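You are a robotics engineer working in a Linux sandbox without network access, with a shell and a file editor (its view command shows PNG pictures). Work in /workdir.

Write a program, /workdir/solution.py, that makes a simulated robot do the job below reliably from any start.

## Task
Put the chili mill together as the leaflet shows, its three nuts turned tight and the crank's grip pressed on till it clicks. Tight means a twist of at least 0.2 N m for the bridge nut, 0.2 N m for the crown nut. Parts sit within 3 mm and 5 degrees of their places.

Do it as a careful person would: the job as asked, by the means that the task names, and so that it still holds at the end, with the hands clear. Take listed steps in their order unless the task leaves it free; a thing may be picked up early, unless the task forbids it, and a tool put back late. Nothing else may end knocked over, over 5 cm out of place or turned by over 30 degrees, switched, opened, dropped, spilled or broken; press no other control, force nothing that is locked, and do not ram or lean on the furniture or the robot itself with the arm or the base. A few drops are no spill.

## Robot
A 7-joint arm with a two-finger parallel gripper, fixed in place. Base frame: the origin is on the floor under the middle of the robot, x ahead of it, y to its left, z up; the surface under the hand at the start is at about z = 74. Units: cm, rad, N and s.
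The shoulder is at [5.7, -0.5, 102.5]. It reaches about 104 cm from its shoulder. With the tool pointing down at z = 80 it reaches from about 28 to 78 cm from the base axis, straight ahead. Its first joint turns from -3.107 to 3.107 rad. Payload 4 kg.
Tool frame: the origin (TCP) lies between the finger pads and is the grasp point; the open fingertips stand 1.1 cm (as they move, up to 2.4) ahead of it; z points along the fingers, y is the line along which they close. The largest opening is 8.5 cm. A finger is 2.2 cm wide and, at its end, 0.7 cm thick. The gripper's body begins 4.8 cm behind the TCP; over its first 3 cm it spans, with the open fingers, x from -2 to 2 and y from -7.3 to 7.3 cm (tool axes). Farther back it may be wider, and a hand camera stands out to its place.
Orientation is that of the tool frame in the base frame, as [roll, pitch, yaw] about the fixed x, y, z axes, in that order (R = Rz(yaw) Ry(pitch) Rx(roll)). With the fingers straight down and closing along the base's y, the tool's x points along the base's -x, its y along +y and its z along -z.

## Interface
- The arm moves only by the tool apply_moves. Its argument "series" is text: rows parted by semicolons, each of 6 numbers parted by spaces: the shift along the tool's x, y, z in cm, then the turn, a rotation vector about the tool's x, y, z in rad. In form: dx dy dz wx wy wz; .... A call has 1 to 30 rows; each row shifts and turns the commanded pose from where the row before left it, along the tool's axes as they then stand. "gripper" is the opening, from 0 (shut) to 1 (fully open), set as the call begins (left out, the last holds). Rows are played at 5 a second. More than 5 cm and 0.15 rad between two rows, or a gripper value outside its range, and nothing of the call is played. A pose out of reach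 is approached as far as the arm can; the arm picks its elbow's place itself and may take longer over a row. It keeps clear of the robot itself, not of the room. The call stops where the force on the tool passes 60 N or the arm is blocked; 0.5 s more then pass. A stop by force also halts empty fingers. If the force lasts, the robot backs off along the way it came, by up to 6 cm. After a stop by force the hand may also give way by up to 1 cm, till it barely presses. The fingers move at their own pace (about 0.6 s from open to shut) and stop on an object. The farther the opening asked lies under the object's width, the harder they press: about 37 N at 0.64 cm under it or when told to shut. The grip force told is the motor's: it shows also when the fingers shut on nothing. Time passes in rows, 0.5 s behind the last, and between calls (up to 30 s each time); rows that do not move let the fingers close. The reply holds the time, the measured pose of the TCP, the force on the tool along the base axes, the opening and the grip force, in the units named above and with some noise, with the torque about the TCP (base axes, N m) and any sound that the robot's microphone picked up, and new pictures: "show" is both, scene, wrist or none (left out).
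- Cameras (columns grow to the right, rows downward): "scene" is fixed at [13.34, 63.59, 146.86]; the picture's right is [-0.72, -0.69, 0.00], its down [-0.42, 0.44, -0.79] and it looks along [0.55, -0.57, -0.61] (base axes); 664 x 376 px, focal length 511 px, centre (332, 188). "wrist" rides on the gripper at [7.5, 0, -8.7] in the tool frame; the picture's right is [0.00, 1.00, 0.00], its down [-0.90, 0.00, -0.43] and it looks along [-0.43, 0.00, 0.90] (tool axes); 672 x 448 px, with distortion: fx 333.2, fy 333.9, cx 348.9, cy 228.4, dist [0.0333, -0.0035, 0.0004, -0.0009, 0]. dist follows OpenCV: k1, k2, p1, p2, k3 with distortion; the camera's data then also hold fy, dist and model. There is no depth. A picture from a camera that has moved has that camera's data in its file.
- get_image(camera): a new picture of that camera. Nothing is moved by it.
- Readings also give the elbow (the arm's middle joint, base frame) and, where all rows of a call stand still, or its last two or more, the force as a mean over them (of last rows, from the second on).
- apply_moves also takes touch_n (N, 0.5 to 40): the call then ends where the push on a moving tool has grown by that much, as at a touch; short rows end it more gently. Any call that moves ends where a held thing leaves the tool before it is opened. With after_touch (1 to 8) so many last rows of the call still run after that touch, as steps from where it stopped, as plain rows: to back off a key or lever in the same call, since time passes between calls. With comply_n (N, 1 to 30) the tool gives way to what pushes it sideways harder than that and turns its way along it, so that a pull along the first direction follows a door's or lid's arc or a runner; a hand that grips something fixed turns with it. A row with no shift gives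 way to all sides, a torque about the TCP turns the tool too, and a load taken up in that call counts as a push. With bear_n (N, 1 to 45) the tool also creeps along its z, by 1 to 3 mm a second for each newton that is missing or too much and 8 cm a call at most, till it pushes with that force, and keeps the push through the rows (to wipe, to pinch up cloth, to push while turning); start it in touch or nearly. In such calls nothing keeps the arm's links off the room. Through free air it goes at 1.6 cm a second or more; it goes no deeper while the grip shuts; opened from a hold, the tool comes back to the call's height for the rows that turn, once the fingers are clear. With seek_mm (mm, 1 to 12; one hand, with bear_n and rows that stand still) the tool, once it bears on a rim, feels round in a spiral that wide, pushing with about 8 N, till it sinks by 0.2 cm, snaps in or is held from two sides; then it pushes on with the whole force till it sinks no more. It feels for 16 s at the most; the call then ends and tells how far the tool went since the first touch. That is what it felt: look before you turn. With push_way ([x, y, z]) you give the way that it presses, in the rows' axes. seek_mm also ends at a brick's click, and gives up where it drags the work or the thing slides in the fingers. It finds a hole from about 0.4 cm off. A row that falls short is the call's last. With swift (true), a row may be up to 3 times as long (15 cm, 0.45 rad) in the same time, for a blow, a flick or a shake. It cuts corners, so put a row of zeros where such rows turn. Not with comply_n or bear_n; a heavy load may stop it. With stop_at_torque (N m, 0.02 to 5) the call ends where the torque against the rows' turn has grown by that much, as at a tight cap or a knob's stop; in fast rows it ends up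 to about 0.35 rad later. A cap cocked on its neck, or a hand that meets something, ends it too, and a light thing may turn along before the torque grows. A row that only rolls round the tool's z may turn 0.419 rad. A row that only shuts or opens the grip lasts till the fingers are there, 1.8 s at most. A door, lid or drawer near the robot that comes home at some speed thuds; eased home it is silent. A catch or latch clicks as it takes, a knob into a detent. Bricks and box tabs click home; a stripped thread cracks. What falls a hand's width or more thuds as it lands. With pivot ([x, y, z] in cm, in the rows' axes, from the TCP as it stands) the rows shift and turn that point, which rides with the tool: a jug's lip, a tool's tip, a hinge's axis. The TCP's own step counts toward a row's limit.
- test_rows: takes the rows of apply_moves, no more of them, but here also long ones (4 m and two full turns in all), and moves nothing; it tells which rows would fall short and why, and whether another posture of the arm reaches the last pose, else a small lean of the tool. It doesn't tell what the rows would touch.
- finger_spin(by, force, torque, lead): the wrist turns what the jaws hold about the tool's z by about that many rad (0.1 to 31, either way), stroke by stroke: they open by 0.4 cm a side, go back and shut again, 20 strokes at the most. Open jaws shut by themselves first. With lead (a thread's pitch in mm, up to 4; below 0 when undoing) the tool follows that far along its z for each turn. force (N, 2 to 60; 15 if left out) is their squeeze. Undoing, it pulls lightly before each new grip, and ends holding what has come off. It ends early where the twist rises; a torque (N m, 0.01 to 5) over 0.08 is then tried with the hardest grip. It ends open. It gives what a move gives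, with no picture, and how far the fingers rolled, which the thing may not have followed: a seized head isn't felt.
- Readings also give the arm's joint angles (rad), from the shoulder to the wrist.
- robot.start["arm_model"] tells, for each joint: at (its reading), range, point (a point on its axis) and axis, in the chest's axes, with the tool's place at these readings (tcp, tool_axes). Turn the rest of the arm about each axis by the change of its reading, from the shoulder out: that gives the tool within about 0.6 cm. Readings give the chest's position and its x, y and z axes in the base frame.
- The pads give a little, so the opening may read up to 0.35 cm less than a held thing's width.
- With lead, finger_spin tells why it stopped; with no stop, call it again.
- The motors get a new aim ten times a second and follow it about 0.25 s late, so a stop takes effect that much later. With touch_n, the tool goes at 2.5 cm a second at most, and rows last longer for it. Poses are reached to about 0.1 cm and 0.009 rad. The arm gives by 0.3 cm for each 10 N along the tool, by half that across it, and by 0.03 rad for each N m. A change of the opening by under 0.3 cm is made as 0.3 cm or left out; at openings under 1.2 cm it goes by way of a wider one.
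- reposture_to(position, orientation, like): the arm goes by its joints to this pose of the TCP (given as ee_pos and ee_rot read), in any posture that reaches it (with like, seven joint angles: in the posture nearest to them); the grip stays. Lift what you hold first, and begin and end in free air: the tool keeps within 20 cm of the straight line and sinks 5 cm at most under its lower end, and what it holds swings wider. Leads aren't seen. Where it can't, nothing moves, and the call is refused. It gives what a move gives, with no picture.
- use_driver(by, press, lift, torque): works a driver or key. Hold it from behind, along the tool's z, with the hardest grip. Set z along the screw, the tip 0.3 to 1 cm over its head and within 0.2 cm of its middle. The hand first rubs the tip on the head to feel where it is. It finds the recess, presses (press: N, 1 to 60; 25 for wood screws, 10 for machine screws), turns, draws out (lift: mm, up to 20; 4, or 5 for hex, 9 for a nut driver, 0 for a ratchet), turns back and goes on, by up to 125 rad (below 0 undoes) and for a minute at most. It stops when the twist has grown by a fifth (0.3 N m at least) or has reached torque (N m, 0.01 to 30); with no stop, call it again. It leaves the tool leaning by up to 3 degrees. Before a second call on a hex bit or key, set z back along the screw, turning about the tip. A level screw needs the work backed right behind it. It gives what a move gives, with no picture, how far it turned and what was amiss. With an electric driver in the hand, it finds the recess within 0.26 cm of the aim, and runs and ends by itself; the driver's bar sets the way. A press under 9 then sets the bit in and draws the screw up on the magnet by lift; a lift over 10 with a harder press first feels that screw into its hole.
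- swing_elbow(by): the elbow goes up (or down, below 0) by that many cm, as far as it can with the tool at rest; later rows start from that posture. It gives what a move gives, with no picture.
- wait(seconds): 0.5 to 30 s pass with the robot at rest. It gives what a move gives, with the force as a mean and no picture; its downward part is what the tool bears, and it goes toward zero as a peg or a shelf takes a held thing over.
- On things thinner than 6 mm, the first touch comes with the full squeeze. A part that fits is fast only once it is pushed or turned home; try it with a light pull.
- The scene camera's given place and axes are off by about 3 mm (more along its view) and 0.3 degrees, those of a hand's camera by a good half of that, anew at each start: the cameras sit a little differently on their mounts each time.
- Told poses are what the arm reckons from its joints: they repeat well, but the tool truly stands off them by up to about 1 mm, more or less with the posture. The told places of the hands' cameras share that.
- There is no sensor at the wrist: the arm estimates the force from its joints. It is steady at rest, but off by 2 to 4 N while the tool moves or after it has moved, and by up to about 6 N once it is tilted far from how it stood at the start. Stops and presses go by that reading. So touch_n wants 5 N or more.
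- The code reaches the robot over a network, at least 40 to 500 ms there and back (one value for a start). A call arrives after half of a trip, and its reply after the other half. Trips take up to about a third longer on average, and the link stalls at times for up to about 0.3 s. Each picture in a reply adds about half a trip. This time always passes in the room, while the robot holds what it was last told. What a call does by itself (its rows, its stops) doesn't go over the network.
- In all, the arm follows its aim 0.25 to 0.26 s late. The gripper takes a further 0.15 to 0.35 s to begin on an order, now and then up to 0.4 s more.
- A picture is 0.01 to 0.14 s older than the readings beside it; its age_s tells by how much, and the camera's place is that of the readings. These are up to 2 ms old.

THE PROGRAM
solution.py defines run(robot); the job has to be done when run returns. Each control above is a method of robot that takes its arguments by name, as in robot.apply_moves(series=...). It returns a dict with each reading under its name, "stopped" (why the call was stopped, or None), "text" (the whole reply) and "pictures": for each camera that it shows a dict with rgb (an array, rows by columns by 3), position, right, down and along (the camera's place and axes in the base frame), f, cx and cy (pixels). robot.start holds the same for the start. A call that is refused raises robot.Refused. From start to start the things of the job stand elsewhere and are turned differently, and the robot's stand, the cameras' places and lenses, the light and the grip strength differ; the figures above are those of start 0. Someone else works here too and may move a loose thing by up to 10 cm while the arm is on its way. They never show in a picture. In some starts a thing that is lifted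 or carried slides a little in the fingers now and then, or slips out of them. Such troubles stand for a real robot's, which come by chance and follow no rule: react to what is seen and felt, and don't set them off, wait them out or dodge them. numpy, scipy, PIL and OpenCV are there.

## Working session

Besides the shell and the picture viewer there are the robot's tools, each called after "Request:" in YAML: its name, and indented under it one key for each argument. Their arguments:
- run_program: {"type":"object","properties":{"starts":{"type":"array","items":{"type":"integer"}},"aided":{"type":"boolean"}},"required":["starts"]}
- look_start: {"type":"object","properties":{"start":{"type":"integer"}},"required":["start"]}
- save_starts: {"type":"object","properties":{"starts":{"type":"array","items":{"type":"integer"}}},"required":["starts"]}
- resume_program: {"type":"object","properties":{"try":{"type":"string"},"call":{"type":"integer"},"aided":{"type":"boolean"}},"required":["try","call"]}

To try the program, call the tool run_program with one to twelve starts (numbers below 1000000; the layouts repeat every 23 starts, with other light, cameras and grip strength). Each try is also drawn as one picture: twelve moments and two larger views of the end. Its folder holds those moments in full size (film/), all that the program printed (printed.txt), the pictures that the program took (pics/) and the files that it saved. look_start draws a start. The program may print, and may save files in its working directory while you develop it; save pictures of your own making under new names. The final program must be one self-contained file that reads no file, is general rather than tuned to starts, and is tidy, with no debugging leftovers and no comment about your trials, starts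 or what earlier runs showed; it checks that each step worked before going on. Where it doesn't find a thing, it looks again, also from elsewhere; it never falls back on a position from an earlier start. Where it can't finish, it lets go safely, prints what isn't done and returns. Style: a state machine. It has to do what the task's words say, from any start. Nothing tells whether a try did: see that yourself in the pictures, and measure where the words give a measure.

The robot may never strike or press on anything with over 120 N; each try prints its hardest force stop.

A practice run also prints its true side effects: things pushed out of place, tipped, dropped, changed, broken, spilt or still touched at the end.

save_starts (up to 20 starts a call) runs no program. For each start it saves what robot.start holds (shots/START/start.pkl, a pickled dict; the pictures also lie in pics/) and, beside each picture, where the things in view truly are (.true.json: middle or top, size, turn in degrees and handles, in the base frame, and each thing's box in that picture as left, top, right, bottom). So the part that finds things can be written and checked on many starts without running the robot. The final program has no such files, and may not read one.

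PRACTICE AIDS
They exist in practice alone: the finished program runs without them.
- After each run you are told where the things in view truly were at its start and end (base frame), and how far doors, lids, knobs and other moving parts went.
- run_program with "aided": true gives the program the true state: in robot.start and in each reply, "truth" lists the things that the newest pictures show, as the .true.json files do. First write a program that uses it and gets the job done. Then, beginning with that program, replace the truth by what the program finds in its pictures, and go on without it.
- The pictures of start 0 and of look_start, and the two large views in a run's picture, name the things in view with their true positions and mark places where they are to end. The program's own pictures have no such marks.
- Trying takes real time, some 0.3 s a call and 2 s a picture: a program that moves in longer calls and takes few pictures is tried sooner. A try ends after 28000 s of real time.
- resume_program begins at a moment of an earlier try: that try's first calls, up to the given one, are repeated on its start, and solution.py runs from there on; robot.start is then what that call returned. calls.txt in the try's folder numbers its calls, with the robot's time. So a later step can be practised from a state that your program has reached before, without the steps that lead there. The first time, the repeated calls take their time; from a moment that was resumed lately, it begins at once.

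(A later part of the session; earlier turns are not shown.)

```bash
cd /workdir; cat src/a_geom.py src/b_models.py
```

```text
import base64
import functools
import itertools
import zlib

import cv2
import numpy as np
from scipy.spatial.transform import Rotation

UP = np.array([0.0, 0.0, 1.0])
HAND_DOWN = np.diag([1.0, -1.0, -1.0])


# ---------------------------------------------------------------- poses

def unit(v):
    v = np.asarray(v, float)
    return v / (np.linalg.norm(v, axis=-1, keepdims=True) + 1e-12)


def norm(v):
    return float(np.linalg.norm(v))


def wrap(angle):
    return (angle + np.pi) % (2 * np.pi) - np.pi


def turn(vector):
    return cv2.Rodrigues(np.asarray(vector, float))[0]


def turn_vector(rotation):
    return Rotation.from_matrix(rotation).as_rotvec()


def about_z(angle):
    return turn([0, 0, angle])


def swing(a, b):
    """The shortest rotation that takes direction a to direction b."""
    axis = np.cross(a, b)
    if norm(axis) < 1e-9:
        return np.eye(3) if np.dot(a, b) > 0 else turn(np.pi * unit(np.cross(a, [0.6, 0.8, 0.01])))
    return turn(unit(axis) * np.arctan2(norm(axis), np.dot(a, b)))


def angle_between(a, b):
    return float(np.arctan2(norm(np.cross(a, b)), np.dot(a, b)))


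class Pose:
    """A rigid placement: pose @ other chains placements, pose(points) carries points."""

    def __init__(self, t=(0, 0, 0), R=None):
        self.t = np.array(t, float)
        self.R = np.eye(3) if R is None else np.array(R, float)

    def __call__(self, points):
        return np.asarray(points, float) @ self.R.T + self.t

    def __matmul__(self, other):
        return Pose(self(other.t), self.R @ other.R)

    def local(self, points):
        return (np.asarray(points, float) - self.t) @ self.R

    def inverse(self):
        return Pose(-self.t @ self.R, self.R.T)

    def shifted(self, shift):
        return Pose(self.t + shift, self.R)

    def nudged(self, step):
        return Pose(self.t + step[:3], turn(step[3:]) @ self.R)

    def step_from(self, other):
        return np.r_[self.t - other.t, turn_vector(self.R @ other.R.T)]

    @property
    def axis(self):
        return self.R[:, 2]

    @property
    def yaw(self):
        return float(np.arctan2(self.R[1, 0], self.R[0, 0]))


# ---------------------------------------------------------------- solids

def circle(count):
    angles = (np.arange(count) + 0.5) * 2 * np.pi / count
    return np.c_[np.cos(angles), np.sin(angles), np.zeros(count)]


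class Box:
    def __init__(self, x, y, z, label=None, at=None):
        self.low, self.high = np.sort([x, y, z]).T.astype(float)
        self.middle, self.half = (self.low + self.high) / 2, (self.high - self.low) / 2
        self.at, self.label = at or Pose(), label
        self.corners = self.at(list(itertools.product(x, y, z)))
        self.pieces = [self.corners]
        points, tangents, faces = [], [], []
        for k in range(3):
            count = int(np.clip(self.half[k] / 0.15, 2, 30))
            i, j = np.eye(3)[(k + 1) % 3], np.eye(3)[(k + 2) % 3]
            for a, b, s in itertools.product((-1, 1), (-1, 1), (np.arange(count) + 0.5) * 2 / count - 1):
                points.append(self.middle + self.half * (a * i + b * j + 0.94 * s * np.eye(3)[k]))
                tangents.append(np.eye(3)[k])
                faces.append((a * i, b * j))
        self.points, self.tangents, self.faces = self.at(points), tangents @ self.at.R.T, faces @ self.at.R.T

    def distance(self, points):
        q = np.abs(self.at.local(points) - self.middle) - self.half
        outside = np.maximum(q, 0)
        deepest = np.maximum(np.maximum(q[..., 0], q[..., 1]), q[..., 2])
        return np.sqrt(np.einsum('...k,...k', outside, outside)) + np.minimum(deepest, 0)

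    def edges(self, eye):
        facing = np.einsum('nfk,nk->nf', self.faces, eye - self.points) > 0
        return self.points, self.tangents, facing.any(1)

    def surface(self, step):
        axes = [np.linspace(a, b, int(np.ceil((b - a) / step)) + 1) for a, b in zip(self.low, self.high)]
        grid = self.at(np.stack(np.meshgrid(*axes), -1).reshape(-1, 3))
        return grid[self.distance(grid) > -1e-6]


class Turned:
    """A solid of revolution; its outline (radius, height) runs counter-clockwise."""
    CELL = 0.02

    def __init__(self, outline, at=None, label=None):
        self.outline = np.array(outline, float)
        self.at, self.label = at or Pose(), label
        self.ends = np.roll(self.outline, -1, 0)
        along = unit(self.ends - self.outline)
        self.normals = np.c_[along[:, 1], -along[:, 0]]
        rings = [circle(32) * r + UP * z for r, z in self.outline]
        outward = np.flatnonzero(self.normals[:, 0] > 0.01)
        self.pieces = [self.at(np.r_[rings[i], rings[(i + 1) % len(rings)]]) for i in outward]
        self.corners = np.concatenate(self.pieces)
        points, tangents, faces, sharp = [], [], [], []
        for i, (r, z) in enumerate(self.outline):
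            if r > 0:
                ring = circle(int(np.clip(r * 30, 16, 72)))
                pair = self.normals[[i - 1, i]]
                points.append(ring * r + UP * z)
                tangents.append(np.cross(UP, ring))
                faces.append(np.stack([ring * a + UP * b for a, b in pair], 1))
                sharp.append(np.full(len(ring), pair[0] @ pair[1] < 0.5))
        self.points, self.tangents, self.faces, self.sharp = map(np.concatenate, (points, tangents, faces, sharp))
        lengths = np.linalg.norm(self.ends - self.outline, axis=1)
        counts = np.where((np.abs(self.normals[:, 0]) > 0.3) & (self.outline[:, 0] + self.ends[:, 0] > 0),
                          np.clip(np.round(lengths / 0.2), 1, 16), 0).astype(int)
        self.side = np.repeat(np.arange(len(counts)), counts)
        share = np.concatenate([(np.arange(n) + 0.5) / max(n, 1) for n in counts])[:, None]
        self.side_points = self.outline[self.side] * (1 - share) + self.ends[self.side] * share
        self.field = None

    def _build_field(self):
        self.origin = np.array([0.0, self.outline[:, 1].min() - 1])
        shape = np.ceil((self.outline.max(0) + 1 - self.origin) / self.CELL).astype(int)
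        grid = np.stack(np.meshgrid(*map(np.arange, shape), indexing='ij'), -1) * self.CELL + self.origin
        nearest, inside = np.full(shape, np.inf), np.zeros(shape, bool)
        for a, b in zip(self.outline, self.ends):
            if a[0] > 0 or b[0] > 0:
                share = np.clip((grid - a) @ (b - a) / ((b - a) @ (b - a)), 0, 1)
                nearest = np.minimum(nearest, np.linalg.norm(grid - a - share[..., None] * (b - a), axis=-1))
            if a[1] != b[1]:
                level = (grid[..., 1] - a[1]) / (b[1] - a[1])
                spans = (a[1] > grid[..., 1]) != (b[1] > grid[..., 1])
                inside ^= spans & (grid[..., 0] < a[0] + level * (b[0] - a[0]))
        self.field = np.where(inside, -nearest, nearest)

    def distance(self, points):
        if self.field is None:
            self._build_field()
        p = self.at.local(points)
        r, z = np.hypot(p[..., 0], p[..., 1]) / self.CELL, (p[..., 2] - self.origin[1]) / self.CELL
        i, j = np.minimum(r, self.field.shape[0] - 1), np.clip(z, 0, self.field.shape[1] - 1)
        return self.field[(i + 0.5).astype(int), (j + 0.5).astype(int)] + np.hypot(r - i, z - j) * self.CELL

    def edges(self, eye):
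        eye = self.at.local(eye)
        facing = np.einsum('nfk,nk->nf', self.faces, eye - self.points) > 0
        shown = np.where(self.sharp, facing.any(1), facing[:, 0] != facing[:, 1])
        points, tangents, valid = [self.points], [self.tangents], [shown]
        (r, z), (nr, nz) = self.side_points.T, self.normals[self.side].T
        cosine = (nr * r + nz * (z - eye[2])) / (nr * np.hypot(eye[0], eye[1]) + 1e-9)
        for sign in (-1, 1):
            angle = np.arctan2(eye[1], eye[0]) + sign * np.arccos(np.clip(cosine, -1, 1))
            c, s = np.cos(angle), np.sin(angle)
            points.append(np.c_[r * c, r * s, z])
            tangents.append(np.c_[-nz * c, -nz * s, nr])
            valid.append((np.abs(cosine) < 1) & (nr > 0))
        return self.at(np.concatenate(points)), np.concatenate(tangents) @ self.at.R.T, np.concatenate(valid)

    def surface(self, step):
        rings = []
        for a, b in zip(self.outline, self.ends):
            if a[0] > 0 or b[0] > 0:
                for r, z in np.linspace(a, b, int(np.ceil(norm(b - a) / step)), endpoint=False):
                    rings.append(circle(max(1, int(np.ceil(2 * np.pi * r / step)))) * r + UP * z)
        return self.at(np.concatenate(rings))


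def rod(radius, low, high, x=0.0, y=0.0, label=None):
    return Turned([(0, low), (radius, low), (radius, high), (0, high)], Pose((x, y, 0)), label)


def tube(inner, outer, low, high, label=None):
    return Turned([(inner, low), (outer, low), (outer, high), (inner, high)], label=label)


class Shape:
    """A union of solids. Bores (x, y, z, radius, facing up or down) are holes that only show as rims."""
    SIGHT = np.r_[0.12, 0.25, 0.4, 0.6, 0.85, np.arange(1.2, 16, 0.45)]

    def __init__(self, solids, bores=()):
        self.solids, self.bores = solids, bores
        self.corners = np.concatenate([s.corners for s in solids])
        self.middle = (self.corners.min(0) + self.corners.max(0)) / 2
        self.half = self.corners.max(0) - self.middle
        self.reach = float(np.linalg.norm(self.corners - self.middle, axis=1).max())
        self._surfaces = {}

    def seams(self):
        """For each solid, the edge points that merge into a neighbour of the same material."""
        seams = []
        for solid in self.solids:
            points = solid.edges(UP)[0][:len(solid.points)]
            merged = np.zeros(len(points), bool)
            for other in self.solids:
                if other is not solid and other.label == solid.label:
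                    merged |= other.distance(points) < 0.015
            seams.append(merged)
        return seams

    def distance(self, points):
        return np.min([s.distance(points) for s in self.solids], axis=0)

    def surface(self, step=0.4):
        if step not in self._surfaces:
            points = np.concatenate([s.surface(step) for s in self.solids])
            self._surfaces[step] = points[self.distance(points) > -0.05]
        return self._surfaces[step]

    def all_edges(self, eye):
        found = []
        for solid, seams in zip(self.solids, self.seams):
            points, tangents, shown = solid.edges(eye)
            shown[:len(seams)] &= ~seams
            found.append((points, tangents, shown))
        ring = circle(20)
        for x, y, z, radius, up in self.bores:
            found.append((ring * radius + (x, y, z), np.cross(UP, ring), np.full(20, (eye[2] - z) * up > 0)))
        return map(np.concatenate, zip(*found))

    def hides(self, points, eye):
        """Which of the points (in this shape's frame) it hides from the eye."""
        rays = unit(eye - points)
        offset = self.middle - points
        nearest = np.einsum('nk,nk->n', offset, rays)
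        near = np.einsum('nk,nk->n', offset, offset) - nearest ** 2 < self.reach ** 2
        start = np.maximum(nearest[near] - self.reach, 0)
        steps = start[:, None] + self.SIGHT[self.SIGHT < 2 * self.reach + 0.5]
        hidden = np.zeros(len(points), bool)
        hidden[near] = (self.distance(points[near, None] + steps[..., None] * rays[near, None]) < -0.025).any(1)
        return hidden


class Body:
    """A shape at a place."""

    def __init__(self, shape, pose):
        self.shape, self.pose = shape, pose

    @property
    def middle(self):
        return self.pose(self.shape.middle)

    def distance(self, points):
        return self.shape.distance(self.pose.local(points))

    def hides(self, points, eye):
        return self.shape.hides(self.pose.local(points), self.pose.local(eye))


# ---------------------------------------------------------------- what things look like (cm)

LABELS = ('other', 'board', 'leaflet', 'plate', 'wood', 'seat', 'rods', 'till', 'knob', 'cone', 'ring', 'sleeve',
          'hopper', 'bridge', 'nut', 'washer', 'collar', 'crank', 'crown', 'grip', 'bore')

POST_X, POST_TOP, STUD_TOP, SPINDLE_TOP = 5.7, 13.4, 15.7, 18.3
APRON_TOP, CASE_TOP, CASE_FRONT, SEAT_TOP = 1.6, 6.6, -5.15, 7.3
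CRANK_THROW, CRANK_ANGLE, PIN_FOOT, PIN_TOP = 8.0, np.radians(40), 1.6, 3.6
BOARD_THICKNESS = 1.2

CASE = Shape(
    [Box((-7.74, 7.74), (-11.44, 6.44), (0.35, APRON_TOP), 'plate'),
     Box((-6.9, 6.9), (-5.28, 5.28), (5.05, CASE_TOP), 'wood'),
     Box((-6.8, -2.9), (CASE_FRONT, 5.15), (APRON_TOP, 5.05), 'wood'),
     Box((2.9, 6.8), (CASE_FRONT, 5.15), (APRON_TOP, 5.05), 'wood'),
     Box((-2.9, 2.9), (4.2, 5.15), (APRON_TOP, 5.05), 'wood'),
     tube(2.8, 3.29, CASE_TOP, SEAT_TOP, 'seat'),
     rod(0.4, CASE_TOP, SPINDLE_TOP, label='rods')]
    + [rod(0.65, CASE_TOP, POST_TOP, x, label='rods') for x in (-POST_X, POST_X)]
    + [rod(0.28, POST_TOP, STUD_TOP, x, label='rods') for x in (-POST_X, POST_X)])

SHAPES = {
    'till': Shape([Box((-2.72, -2.39), (-4.5, 4.5), (0, 3.1)), Box((2.39, 2.72), (-4.5, 4.5), (0, 3.1)),
                   Box((-2.72, 2.72), (-4.5, -4.17), (0, 3.1)), Box((-2.72, 2.72), (4.17, 4.5), (0, 3.1)),
                   Box((-2.39, 2.39), (-4.17, 4.17), (0, 0.38)),
                   Turned([(0, 0), (0.37, 0), (0.37, 0.8), (0.66, 0.8), (0.89, 1.05), (0.89, 1.9), (0.66, 2.13),
                           (0, 2.13)], Pose((0, -4.5, 1.72), turn([np.pi / 2, 0, 0])), 'knob')]),
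    'cone': Shape([Turned([(0.47, 0), (1.6, 0), (1.6, 0.3), (0.95, 2.0), (0.95, 3.2), (0.47, 3.2)])]),
    'ring': Shape([tube(1.72, 2.6, 0, 2.0)]),
    'sleeve': Shape([tube(0.45, 0.79, 0, 3.5)]),
    'hopper': Shape([Turned([(2.78, 0), (3.02, 0), (3.02, 1.6), (4.7, 4.52), (4.7, 5.8), (4.47, 5.8), (4.47, 4.6),
                             (2.78, 1.7)])]),
    'bridge': Shape([Box((-7, 7), (-1.1, 1.1), (0, 0.8))],
                    [(x, 0, z, r, up) for x, r in ((0, 0.45), (-POST_X, 0.36), (POST_X, 0.36))
                     for z, up in ((0.8, 1), (0, -1))]),
    'nut': Shape([Turned([(0.33, 0), (0.75, 0), (0.75, 0.4), (1.33, 0.4), (1.33, 1.5), (0.33, 1.5)])]),
    'washer': Shape([tube(0.47, 1.09, 0, 0.5)]),
    'collar': Shape([tube(0.48, 1.87, 0, 1.0)]),
    'crank': Shape([tube(0.45, 1.06, 0, PIN_FOOT), Box((0.8, 9.0), (-0.68, 0.68), (1.03, PIN_FOOT)),
                    rod(0.33, PIN_FOOT, PIN_TOP, CRANK_THROW)]),
    'crown': Shape([Turned([(0.42, 0), (1.05, 0), (1.29, 0.27), (1.29, 1.5), (1.08, 1.88), (0.7, 2.2), (0, 2.2),
                            (0, 1.5), (0.42, 1.5)])]),
    'grip': Shape([Turned([(0.42, 0), (1.22, 0), (1.39, 0.25), (1.39, 3.4), (1.17, 3.83), (0.92, 3.97), (0, 3.97),
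                           (0, 2.0), (0.42, 2.0)])]),
}
```

```bash
cd /workdir; cat src/c_hand.py src/d_camera.py src/f_arm.py src/g_room.py collect.py dev.py
```

```text
# ---------------------------------------------------------------- the hand, in the tool frame

FULL_OPENING = 8.5
CAMERA_MOUNT = Pose((7.5, 0, -8.765), np.c_[(0, 1, 0), (-0.9023, 0, -0.4311), (-0.4311, 0, 0.9023)])
HAND_BODY = Shape([Box((-2, 2), (-3.8, 3.8), (-9, -6.3)), rod(3.9, -20, -8.3), rod(4.8, -34, -20),
                   Box((6.0, 10.2), (-1.5, 1.5), (-12.2, -7.9)), Box((3, 8.2), (-4.9, 4.9), (-19.5, -12.6)),
                   Box((-5.6, -3.5), (-2.5, 2.5), (-12.5, -7.6))])


def tip_reach(opening):
    """How far the fingertips stand ahead of the tool point; they swing forward as they close."""
    return 5.7 * np.sqrt(1 - (opening / 11.4 - 0.093) ** 2) - 3.27


def link(a, b, half_width, half_thickness):
    (ya, za), (yb, zb) = a, b
    at = Pose((0, ya, za), turn([np.arctan2(ya - yb, zb - za), 0, 0]))
    return Box((-half_width, half_width), (-half_thickness, half_thickness),
               (-half_thickness, np.hypot(yb - ya, zb - za) + half_thickness), at=at)


@functools.lru_cache(None)
def _fingers(opening):
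    h, tip = opening / 2, tip_reach(opening)
    drive = 0.8 * (1 - opening / FULL_OPENING) - 0.12
    knuckle = np.array([3.06 + 3.17 * np.cos(drive), -8.35 + 3.17 * np.sin(drive)])
    pads, links = [], []
    for side in (-1, 1):
        flip = np.array([side, 1])
        pads += [Box((-1.1, 1.1), (side * h, side * (h + 0.72)), (tip - 3.75, tip)),
                 Box((-0.8, 0.8), (side * (h + 0.72), side * (h + 1.4)), (tip - 4.0, tip - 0.75))]
        links += [Box((-1.35, 1.35), (side * (h + 0.3), side * (h + 2.6)), (tip - 5.6, tip - 4.1)),
                  link(flip * (1.32, -7.75), flip * (h + 0.83, tip - 4.55), 1.95, 0.62),
                  link(flip * knuckle, flip * (h + 2.57, tip - 5.1), 1.4, 0.55),
                  link(flip * (3.06, -8.35), flip * knuckle, 1.0, 0.6)]
    return Shape(pads), Shape(links)


def fingers(opening):
    """The pads and the links that carry them."""
    return _fingers(round(float(np.clip(opening, 0, FULL_OPENING)), 1))


def hand_points(opening):
    """Surface points of the pads and of the rest of the hand."""
    pads, links = fingers(opening)
    return pads.surface(0.4), np.r_[links.surface(0.9), HAND_BODY.surface(1.3)]


# ---------------------------------------------------------------- pictures

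class View:
    """A picture with its camera. A wrist picture also knows where the hand and its fingers were."""

    def __init__(self, picture, opening=None, correction=None):
        self.rgb = np.ascontiguousarray(picture['rgb'], np.uint8)
        self.size = np.array(self.rgb.shape[1::-1])
        self.focal = np.array([picture['f'], picture.get('fy', picture['f'])], float)
        self.centre = np.array([picture['cx'], picture['cy']], float)
        self.lens = np.array(picture.get('dist', np.zeros(5)), float)
        axes = np.c_[picture['right'], picture['down'], picture['along']]
        self.told = Pose(picture['position'], Rotation.from_matrix(axes).as_matrix())
        self.camera = self.told @ (correction or Pose())
        self.opening = opening
        self.tool = None if opening is None else self.told @ CAMERA_MOUNT.inverse()

    @property
    def eye(self):
        return self.camera.t

    def tones(self):
        return cv2.GaussianBlur(np.log(self.rgb.astype(np.float32) + 25), (0, 0), 0.7)

    def chances(self):
        """For each pixel, at half size, the chance of each label."""
        return label_pixels(self.rgb)

    def project(self, points):
        p = self.camera.local(points)
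        depth = np.maximum(p[..., 2], 0.5)
        x, y = np.clip(p[..., 0] / depth, -2, 2), np.clip(p[..., 1] / depth, -2, 2)
        k1, k2, p1, p2 = self.lens[:4]
        r2 = x * x + y * y
        gain = 1 + k1 * r2 + k2 * r2 * r2
        return np.stack([x * gain + 2 * p1 * x * y + p2 * (r2 + 2 * x * x),
                         y * gain + 2 * p2 * x * y + p1 * (r2 + 2 * y * y)], -1) * self.focal + self.centre

    def rays(self, pixels):
        matrix = np.array([[self.focal[0], 0, self.centre[0]], [0, self.focal[1], self.centre[1]], [0, 0, 1]])
        flat = cv2.undistortPoints(np.asarray(pixels, float).reshape(-1, 1, 2), matrix, self.lens)[:, 0]
        return unit(np.c_[flat, np.ones(len(flat))] @ self.camera.R.T)

    def on_level(self, pixels, height):
        rays = self.rays(pixels)
        return self.eye + rays * (height - self.eye[2]) / np.minimum(rays[:, 2:], -0.05)

    def frames(self, points, margin=5):
        pixels = self.project(points)
        ahead = self.camera.local(points)[..., 2] > 3
        return ahead & (pixels > margin).all(-1) & (pixels < self.size - 1 - margin).all(-1)

    def shows(self, points, blockers=()):
        """Which points are in the frame and behind neither the fingers nor one of the blockers."""
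        shown = self.frames(points)
        own = [] if self.tool is None else [Body(shape, self.tool) for shape in fingers(self.opening)]
        for body in own + list(blockers):
            if shown.any():
                shown[shown] = ~body.hides(points[shown], self.eye)
        return shown

    def chance(self, points, labels):
        """The chance that each point's pixel shows the label given for it."""
        rows, columns = self.chances.shape[:2]
        u, v = np.moveaxis((self.project(points) / 2 + 0.25).astype(int), -1, 0)
        return self.chances[np.clip(v, 0, rows - 1), np.clip(u, 0, columns - 1), labels].astype(float)

    def nearest_edges(self, pixels, normals, reach):
        """Searches along each normal: the offset of the best edge in pixels and how far to trust it."""
        steps = np.arange(-reach - 1, reach + 1.01, 0.5)
        line = pixels[:, None] + normals[:, None] * steps[:, None]
        sideways = 1.2 * normals[:, None, ::-1] * (1, -1)
        profile = sum(cv2.remap(self.tones, (line + k * sideways).astype(np.float32), None, cv2.INTER_LINEAR,
                                borderMode=cv2.BORDER_REPLICATE) for k in (-1, 0, 1)) / 3
        slope = np.linalg.norm(profile[:, 2:] - profile[:, :-2], axis=2)
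        before, at, after, steps = slope[:, :-2], slope[:, 1:-1], slope[:, 2:], steps[2:-2]
        merit = np.where((at >= before) & (at > after), at * np.exp(-0.5 * (steps / (0.6 * reach)) ** 2), 0)
        best = np.arange(len(merit)), merit.argmax(1)
        bend = np.minimum(before[best] - 2 * at[best] + after[best], -1e-6)
        trust = np.clip((at[best] - 0.035) / 0.12, 0, 1) * (merit[best] > 0)
        return steps[best[1]] + np.clip(0.25 * (before[best] - after[best]) / bend, -0.5, 0.5), trust


def viewpoint(target, distance, azimuth, elevation, roll=0.0, row=0.0):
    """The tool pose whose camera sees the target from that side.

    With roll 0 the fingers lie on the upper side of the line of sight; row lifts the target in the picture (rad).
    """
    level = np.array([np.cos(azimuth), np.sin(azimuth), 0])
    along = -level * np.cos(elevation) - UP * np.sin(elevation)
    right = np.cross(level, UP)
    axes = np.c_[right, np.cross(along, right), along] @ about_z(roll) @ turn([-row, 0, 0])
    return Pose(target - along * distance, axes) @ CAMERA_MOUNT.inverse()


# ---------------------------------------------------------------- the arm

class Trouble(Exception):
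    """A step did not go as planned; the job goes on from a fresh look."""


class Arm:
    """Moves the tool through poses given in the base frame and keeps the latest readings."""

    def __init__(self, robot):
        self.robot = robot
        model, chest = robot.start['arm_model'], np.array(robot.start['chest position'], float)
        joints = np.array(model['point'], float)
        self.shoulder = chest + np.r_[joints[0, :2], joints[1, 2]]
        self.upper, self.fore = norm(joints[3] - joints[1]), norm(joints[5] - joints[3])
        self.wrist = norm(model['tcp'] - joints[5])
        self.correction = Pose()
        self.sounds = []
        self.reply, self.pose, self.opening = None, None, None
        self._take(robot.start)

    def _take(self, reply):
        self.reply = reply
        self.pose = Pose(reply['ee_pos'], Rotation.from_euler('xyz', reply['ee_rot']).as_matrix())
        self.opening = float(reply['width'])
        self.sounds += [line for line in reply['text'].splitlines() if line.startswith(('sound', 'heard'))]
        return reply

    def call(self, control, **arguments):
        try:
            return self._take(getattr(self.robot, control)(**arguments))
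        except self.robot.Refused as refusal:
            raise Trouble(f'{control} was refused: {refusal}') from refusal

    @property
    def force(self):
        return np.array(self.reply.get('mean force', self.reply['ft_force']), float)

    def bearing(self, point):
        return float(np.arctan2(point[1] - self.shoulder[1], point[0] - self.shoulder[0]))

    def lean_and_yaw(self, pose):
        """Splits an orientation into a lean off the plumb line and a yaw counted from the arm's own bearing."""
        lean = swing(-UP, pose.axis)
        x = lean.T @ pose.R[:, 0]
        return turn_vector(lean), wrap(np.arctan2(x[1], x[0]) - self.bearing(pose.t))

    def strain(self, pose):
        """How awkward a pose is with the elbow up: 0 is easy, infinite is out of reach."""
        span = pose.t - self.wrist * pose.axis - self.shoulder
        length = norm(span)
        if not 26.0 < length < self.upper + self.fore - 0.35 or np.hypot(span[0], span[1]) < 12:
            return np.inf
        side = unit(np.cross(UP, span))
        spread = np.arccos((self.upper ** 2 + length ** 2 - self.fore ** 2) / (2 * self.upper * length))
        forearm = unit(span - self.upper * turn(-spread * side) @ unit(span))
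        bend = angle_between(forearm, pose.axis)
        if bend > 1.98:
            return np.inf
        inward = pose.axis @ np.cross(side, forearm)
        skew = np.arctan2(abs(pose.axis @ side), abs(inward) + 0.05)
        twist = angle_between(swing(forearm, pose.axis) @ side, -pose.R[:, 1])
        return (max(0, twist + 0.6 * skew - 2.0) * 2 + 0.3 * skew + max(0, length - 70) * 0.2
                + max(0, 29 - length) * 0.3 + max(0, 0.15 - inward) * (0.5 + skew))

    def between(self, start, goal, step=4.5, turn_step=0.13):
        """Poses from start (left out) to goal, turning the wrist the way its range allows."""
        (lean_a, yaw_a), (lean_b, yaw_b) = self.lean_and_yaw(start), self.lean_and_yaw(goal)
        last_joint = self.reply['joint angles'][6]
        if abs(yaw_a) > 2.6 and abs(last_joint) > 1.6 and yaw_a * last_joint < 0:
            yaw_a += np.sign(last_joint) * 2 * np.pi
        if abs(wrap(yaw_b - yaw_a)) < 0.5:
            yaw_b = yaw_a + wrap(yaw_b - yaw_a)
        yaw_a, yaw_b = yaw_a + self.bearing(start.t), yaw_b + self.bearing(goal.t)
        turning = norm(lean_b - lean_a) + abs(yaw_b - yaw_a)
        count = int(max(1, np.ceil(norm(goal.t - start.t) / step), np.ceil(turning / turn_step)))
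        return [Pose(start.t + s * (goal.t - start.t),
                     turn(lean_a + s * (lean_b - lean_a)) @ about_z(yaw_a + s * (yaw_b - yaw_a)) @ HAND_DOWN)
                for s in np.arange(1, count + 1) / count]

    def play(self, rows, **options):
        series = '; '.join(' '.join(f'{value:.5f}' for value in row) for row in rows)
        return self.call('apply_moves', series=series, **options)

    def follow(self, path, step=4.5, rest=0, opening=None, **options):
        """Goes through the poses. Returns False if the arm was stopped or fell short."""
        poses, last = [self.pose], self.pose
        for goal in path:
            poses += self.between(last, goal, step)
            last = goal
        rows = [np.r_[a.local(b.t), turn_vector(a.R.T @ b.R)] for a, b in zip(poses, poses[1:])]
        rows += [np.zeros(6)] * rest
        if opening is not None:
            options['gripper'] = float(np.clip(opening / FULL_OPENING, 0, 1))
        for first in range(0, len(rows), 30):
            reply = self.play(rows[first:first + 30], **options)
            if reply['stopped'] or 'out of reach' in reply['text']:
                return False
        return True

    def go(self, *path, **options):
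        if not self.follow(path, **options):
            raise Trouble(f"the arm did not get there: {self.reply['stopped'] or 'out of reach'}")

    def set_opening(self, opening):
        self.play([np.zeros(6)] * 3, gripper=float(np.clip(opening / FULL_OPENING, 0, 1)))

    def look(self):
        picture = self.robot.get_image(camera='wrist')['pictures']['wrist']
        view = View(picture, self.opening, self.correction)
        self.pose = view.tool
        return view

    def look_from_above(self):
        return View(self.robot.get_image(camera='scene')['pictures']['scene'])

    def straighten(self, pose):
        """Goes to a pose with the tool about plumb, the elbow up and the wrist unwound."""
        yaw = self.lean_and_yaw(pose)[1]
        self.call('reposture_to', position=pose.t.tolist(),
                  orientation=Rotation.from_matrix(pose.R).as_euler('xyz').tolist(),
                  like=[self.bearing(pose.t), 0.3, 0.0, 1.4, 0.0, 1.4, float(yaw)])


# ---------------------------------------------------------------- the room and ways through it

class Room:
    """What is known to stand where, and the ways of the hand between those things."""

    def __init__(self, arm):
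        self.arm = arm
        self.table = 74.0
        self.bodies = {}

    def others(self, *names):
        return [body for name, body in self.bodies.items() if name not in names]

    def gap(self, points, skip=(), cap=3.0):
        """The least distance from the points to the table and to all bodies but those skipped."""
        least = min(cap, points[:, 2].min() - self.table)
        low, high = points.min(0) - cap, points.max(0) + cap
        for body in self.others(*skip):
            middle, reach = body.middle, body.shape.reach
            if (middle > low - reach).all() and (middle < high + reach).all():
                local = body.pose.local(points)
                near = (np.abs(local - body.shape.middle) < body.shape.half + max(least, 0)).all(1)
                if near.any():
                    least = min(least, body.shape.distance(local[near]).min())
        return float(least)

    def hand_gap(self, pose, opening, skip=(), load=None, cap=3.0):
        """The gap round the hand and its load; the bulkier parts of the hand count as somewhat larger."""
        pads, rest = hand_points(opening)
        near = pads if load is None else np.r_[pads, load.pose(load.shape.surface())]
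        return min(self.gap(pose(near), skip, cap), self.gap(pose(rest), skip, cap + 0.3) - 0.3)

    def within_reach(self, pose):
        """The pose, drawn in or out along the arm until the arm can take it."""
        outward = unit((pose.t - self.arm.shoulder) * (1, 1, 0))
        sign = -1 if norm(pose.t - self.arm.wrist * pose.axis - self.arm.shoulder) > 45 else 1
        for shift in np.arange(0, 30, 1.5):
            moved = pose.shifted(sign * shift * outward)
            if np.isfinite(self.arm.strain(moved)) and np.isfinite(self.arm.strain(moved.shifted(-sign * outward))):
                return moved if shift else pose
        return pose

    def is_free(self, start, path, opening, skip, load, margin):
        """Whether the way keeps its margin; near its two ends it only has to keep the gap that they have."""
        ends = [(end, self.hand_gap(end, opening, skip, load)) for end in (start, path[-1])]
        poses = [p for a, b in zip([start] + path, path) for p in self.arm.between(a, b, 1.5, 0.12)]
        if not all(np.isfinite(self.arm.strain(p)) for p in poses[2:]):
            return False
        for pose in poses[len(poses) // 2::3] + poses:
            wanted = min([margin] + [gap - 0.12 + 0.12 * norm(pose.t - end.t) for end, gap in ends])
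            if self.hand_gap(pose, opening, skip, load, margin + 0.1) < wanted:
                return False
        return True

    def route(self, start, goal, opening, skip=(), load=None, margin=1.8):
        """A free way from start to goal: straight if it can be, else over the things between. None if none."""
        if self.is_free(start, [goal], opening, skip, load, margin):
            return [goal]
        lowest = min(start.t[2], goal.t[2])
        heights = [h for h in self.table + np.array([9, 14, 20, 26, 31, 37]) if h > lowest]
        for height, back, inward in sorted(itertools.product(heights, (0, 5), (0, 12, 24)),
                                           key=lambda c: c[0] + 2 * c[1] + 0.7 * c[2]):
            ends = []
            for end in (start, goal):
                drawn = end.shifted(-back * end.axis)
                rise = max(0.0, height - drawn.t[2])
                ends.append([drawn] * (back > 0) + [self.within_reach(drawn.shifted(UP * rise * s))
                                                    for s in (0.5, 1) if rise > 0 or s == 1])
            middle = []
            if inward:
                leg = self.arm.between(ends[0][-1], ends[1][-1])
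                half = leg[len(leg) // 2]
                middle = [self.within_reach(half.shifted(-inward * unit((half.t - self.arm.shoulder) * (1, 1, 0))))]
            path = ends[0] + middle + ends[1][::-1] + [goal]
            if self.is_free(start, path, opening, skip, load, margin):
                return path
        return None
import pickle
def run(robot):
    arm=Arm(robot); room=Room(arm); rng=np.random.default_rng(int(abs(robot.start['pictures']['scene']['rgb'][:50].sum()))%100000)
    T={}; D=[]
    def note(rep):
        for t in rep.get('truth',[]):
            k=t['name']
            if k=='bridge nut':
                k='nutA' if 'nutA' not in T or norm(np.array(T['nutA']['centre'])-t['centre'])<2 else 'nutB'
            T[k]=t
    def shot(cam,tag):
        rep=robot.get_image(camera=cam); note(rep); p=dict(rep['pictures'][cam]); p['rgb']=cv2.imencode('.png',p['rgb'])[1]
        D.append(dict(pic=p,tag=tag,opening=arm.opening if cam=='wrist' else None,truth=rep.get('truth'),pose=arm.pose.t,q=arm.reply['joint angles']))
    note(robot.start)
    ref=T['mill bridge'] if 'mill bridge' in T else T['thrust washer']
    F=Pose(ref['centre'],about_z(np.radians(ref['yaw'])))@Pose((-20.5,-11.5,-2.6) if 'mill bridge' in T else (-26,4.5,-2.2))
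    az=arm.bearing(F.t)
    arm.straighten(Pose(np.r_[arm.shoulder[:2],110]+42*about_z(az)[:,0],about_z(az)@HAND_DOWN))
    for x,y in ((-22,-14),(0,-14),(22,-14),(22,6),(0,6),(-22,6)):
        t=F((x,y,0)); p=viewpoint(t,38,arm.bearing(t),np.radians(88 if y>0 else 80)); p=room.within_reach(p)
        if not arm.follow([p],rest=1): print('short',x,y)
        shot('wrist','survey')
    shot('scene','scene')
    for k,t in T.items():
        if k in('mill board','leaflet'): continue
        s=np.array(t['size'])/2
        if t['tilt']>5: s[:]=max(s) if k not in('mill crank','spice till') else s+[0,0,1]
        room.bodies[k]=Body(Shape([Box(*[(-a,a) for a in s])]),Pose(t['centre'],about_z(np.radians(t['yaw']))))
    room.bodies['board']=Body(Shape([Box((-30,30),(-16,16),(0,2.4))]),F)
    room.bodies['leaflet']=Body(Shape([Box((-55,-8),(0,10),(0,34),at=Pose((0,17.5,0),turn([-.4,0,0])))]),F)
    names=[k for k in T if k not in('mill board','leaflet')]; names+=['mill case']*2+['cone burr','mill crank','crank grip']
    names+=[k for k in T if T[k]['tilt']>20 and k!='crank grip']
    names.sort(key=lambda k:arm.bearing(T[k]['centre']))
    for k in names:
        c=np.array(T[k]['centre'],float); big=k=='mill case'
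        for tries in range(300):
            w=rng.choice([8.5,8.5,8.5,rng.uniform(0,6)])
            d=rng.uniform(14,24)+(3 if big else 0)
            p=viewpoint(c+rng.normal(0,1,3)*[1,1,0]+(UP*rng.uniform(-5,8) if big else 0),d,rng.uniform(-3.14,3.14),np.radians(rng.uniform(35,88)),rng.normal(0,.3),rng.uniform(0,.2)+(0.2 if w<8 else 0))
            if arm.strain(p)>0.7 or angle_between(p.axis,-UP)>0.8 or min(room.hand_gap(p,w),room.hand_gap(p,8.5))<2: continue
            if any(b.hides(c[None],(p@CAMERA_MOUNT).t)[0] for b in room.others(k,'board')): continue
            path=room.route(arm.pose,p,8.5)
            if path: break
        else: print('no view',k); continue
        if not arm.follow(path,rest=2,opening=w): print('short',k,arm.reply['text'])
        shot('wrist',k)
    shot('scene','scene')
    pickle.dump(dict(T=T,D=D),open('data.pkl','wb'))
"development helpers"
import pickle,glob,json,sys,time
from sheet import sheet
for _f in sorted(glob.glob('/workdir/src/*.py')): exec(compile(open(_f).read(),_f,'exec'))
np.set_printoptions(precision=3,suppress=True,linewidth=170)
def load_data(run):
    d=pickle.load(open(f'/workdir/runs/{run}/data.pkl','rb')); vs=[]
    for e in d['D']:
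        p=dict(e['pic']); p['rgb']=cv2.imdecode(p['rgb'],-1); v=View(p,e['opening']); v.tag=e['tag']; v.truth=e['truth']; v.p=p; vs.append(v)
    return d['T'],vs
```

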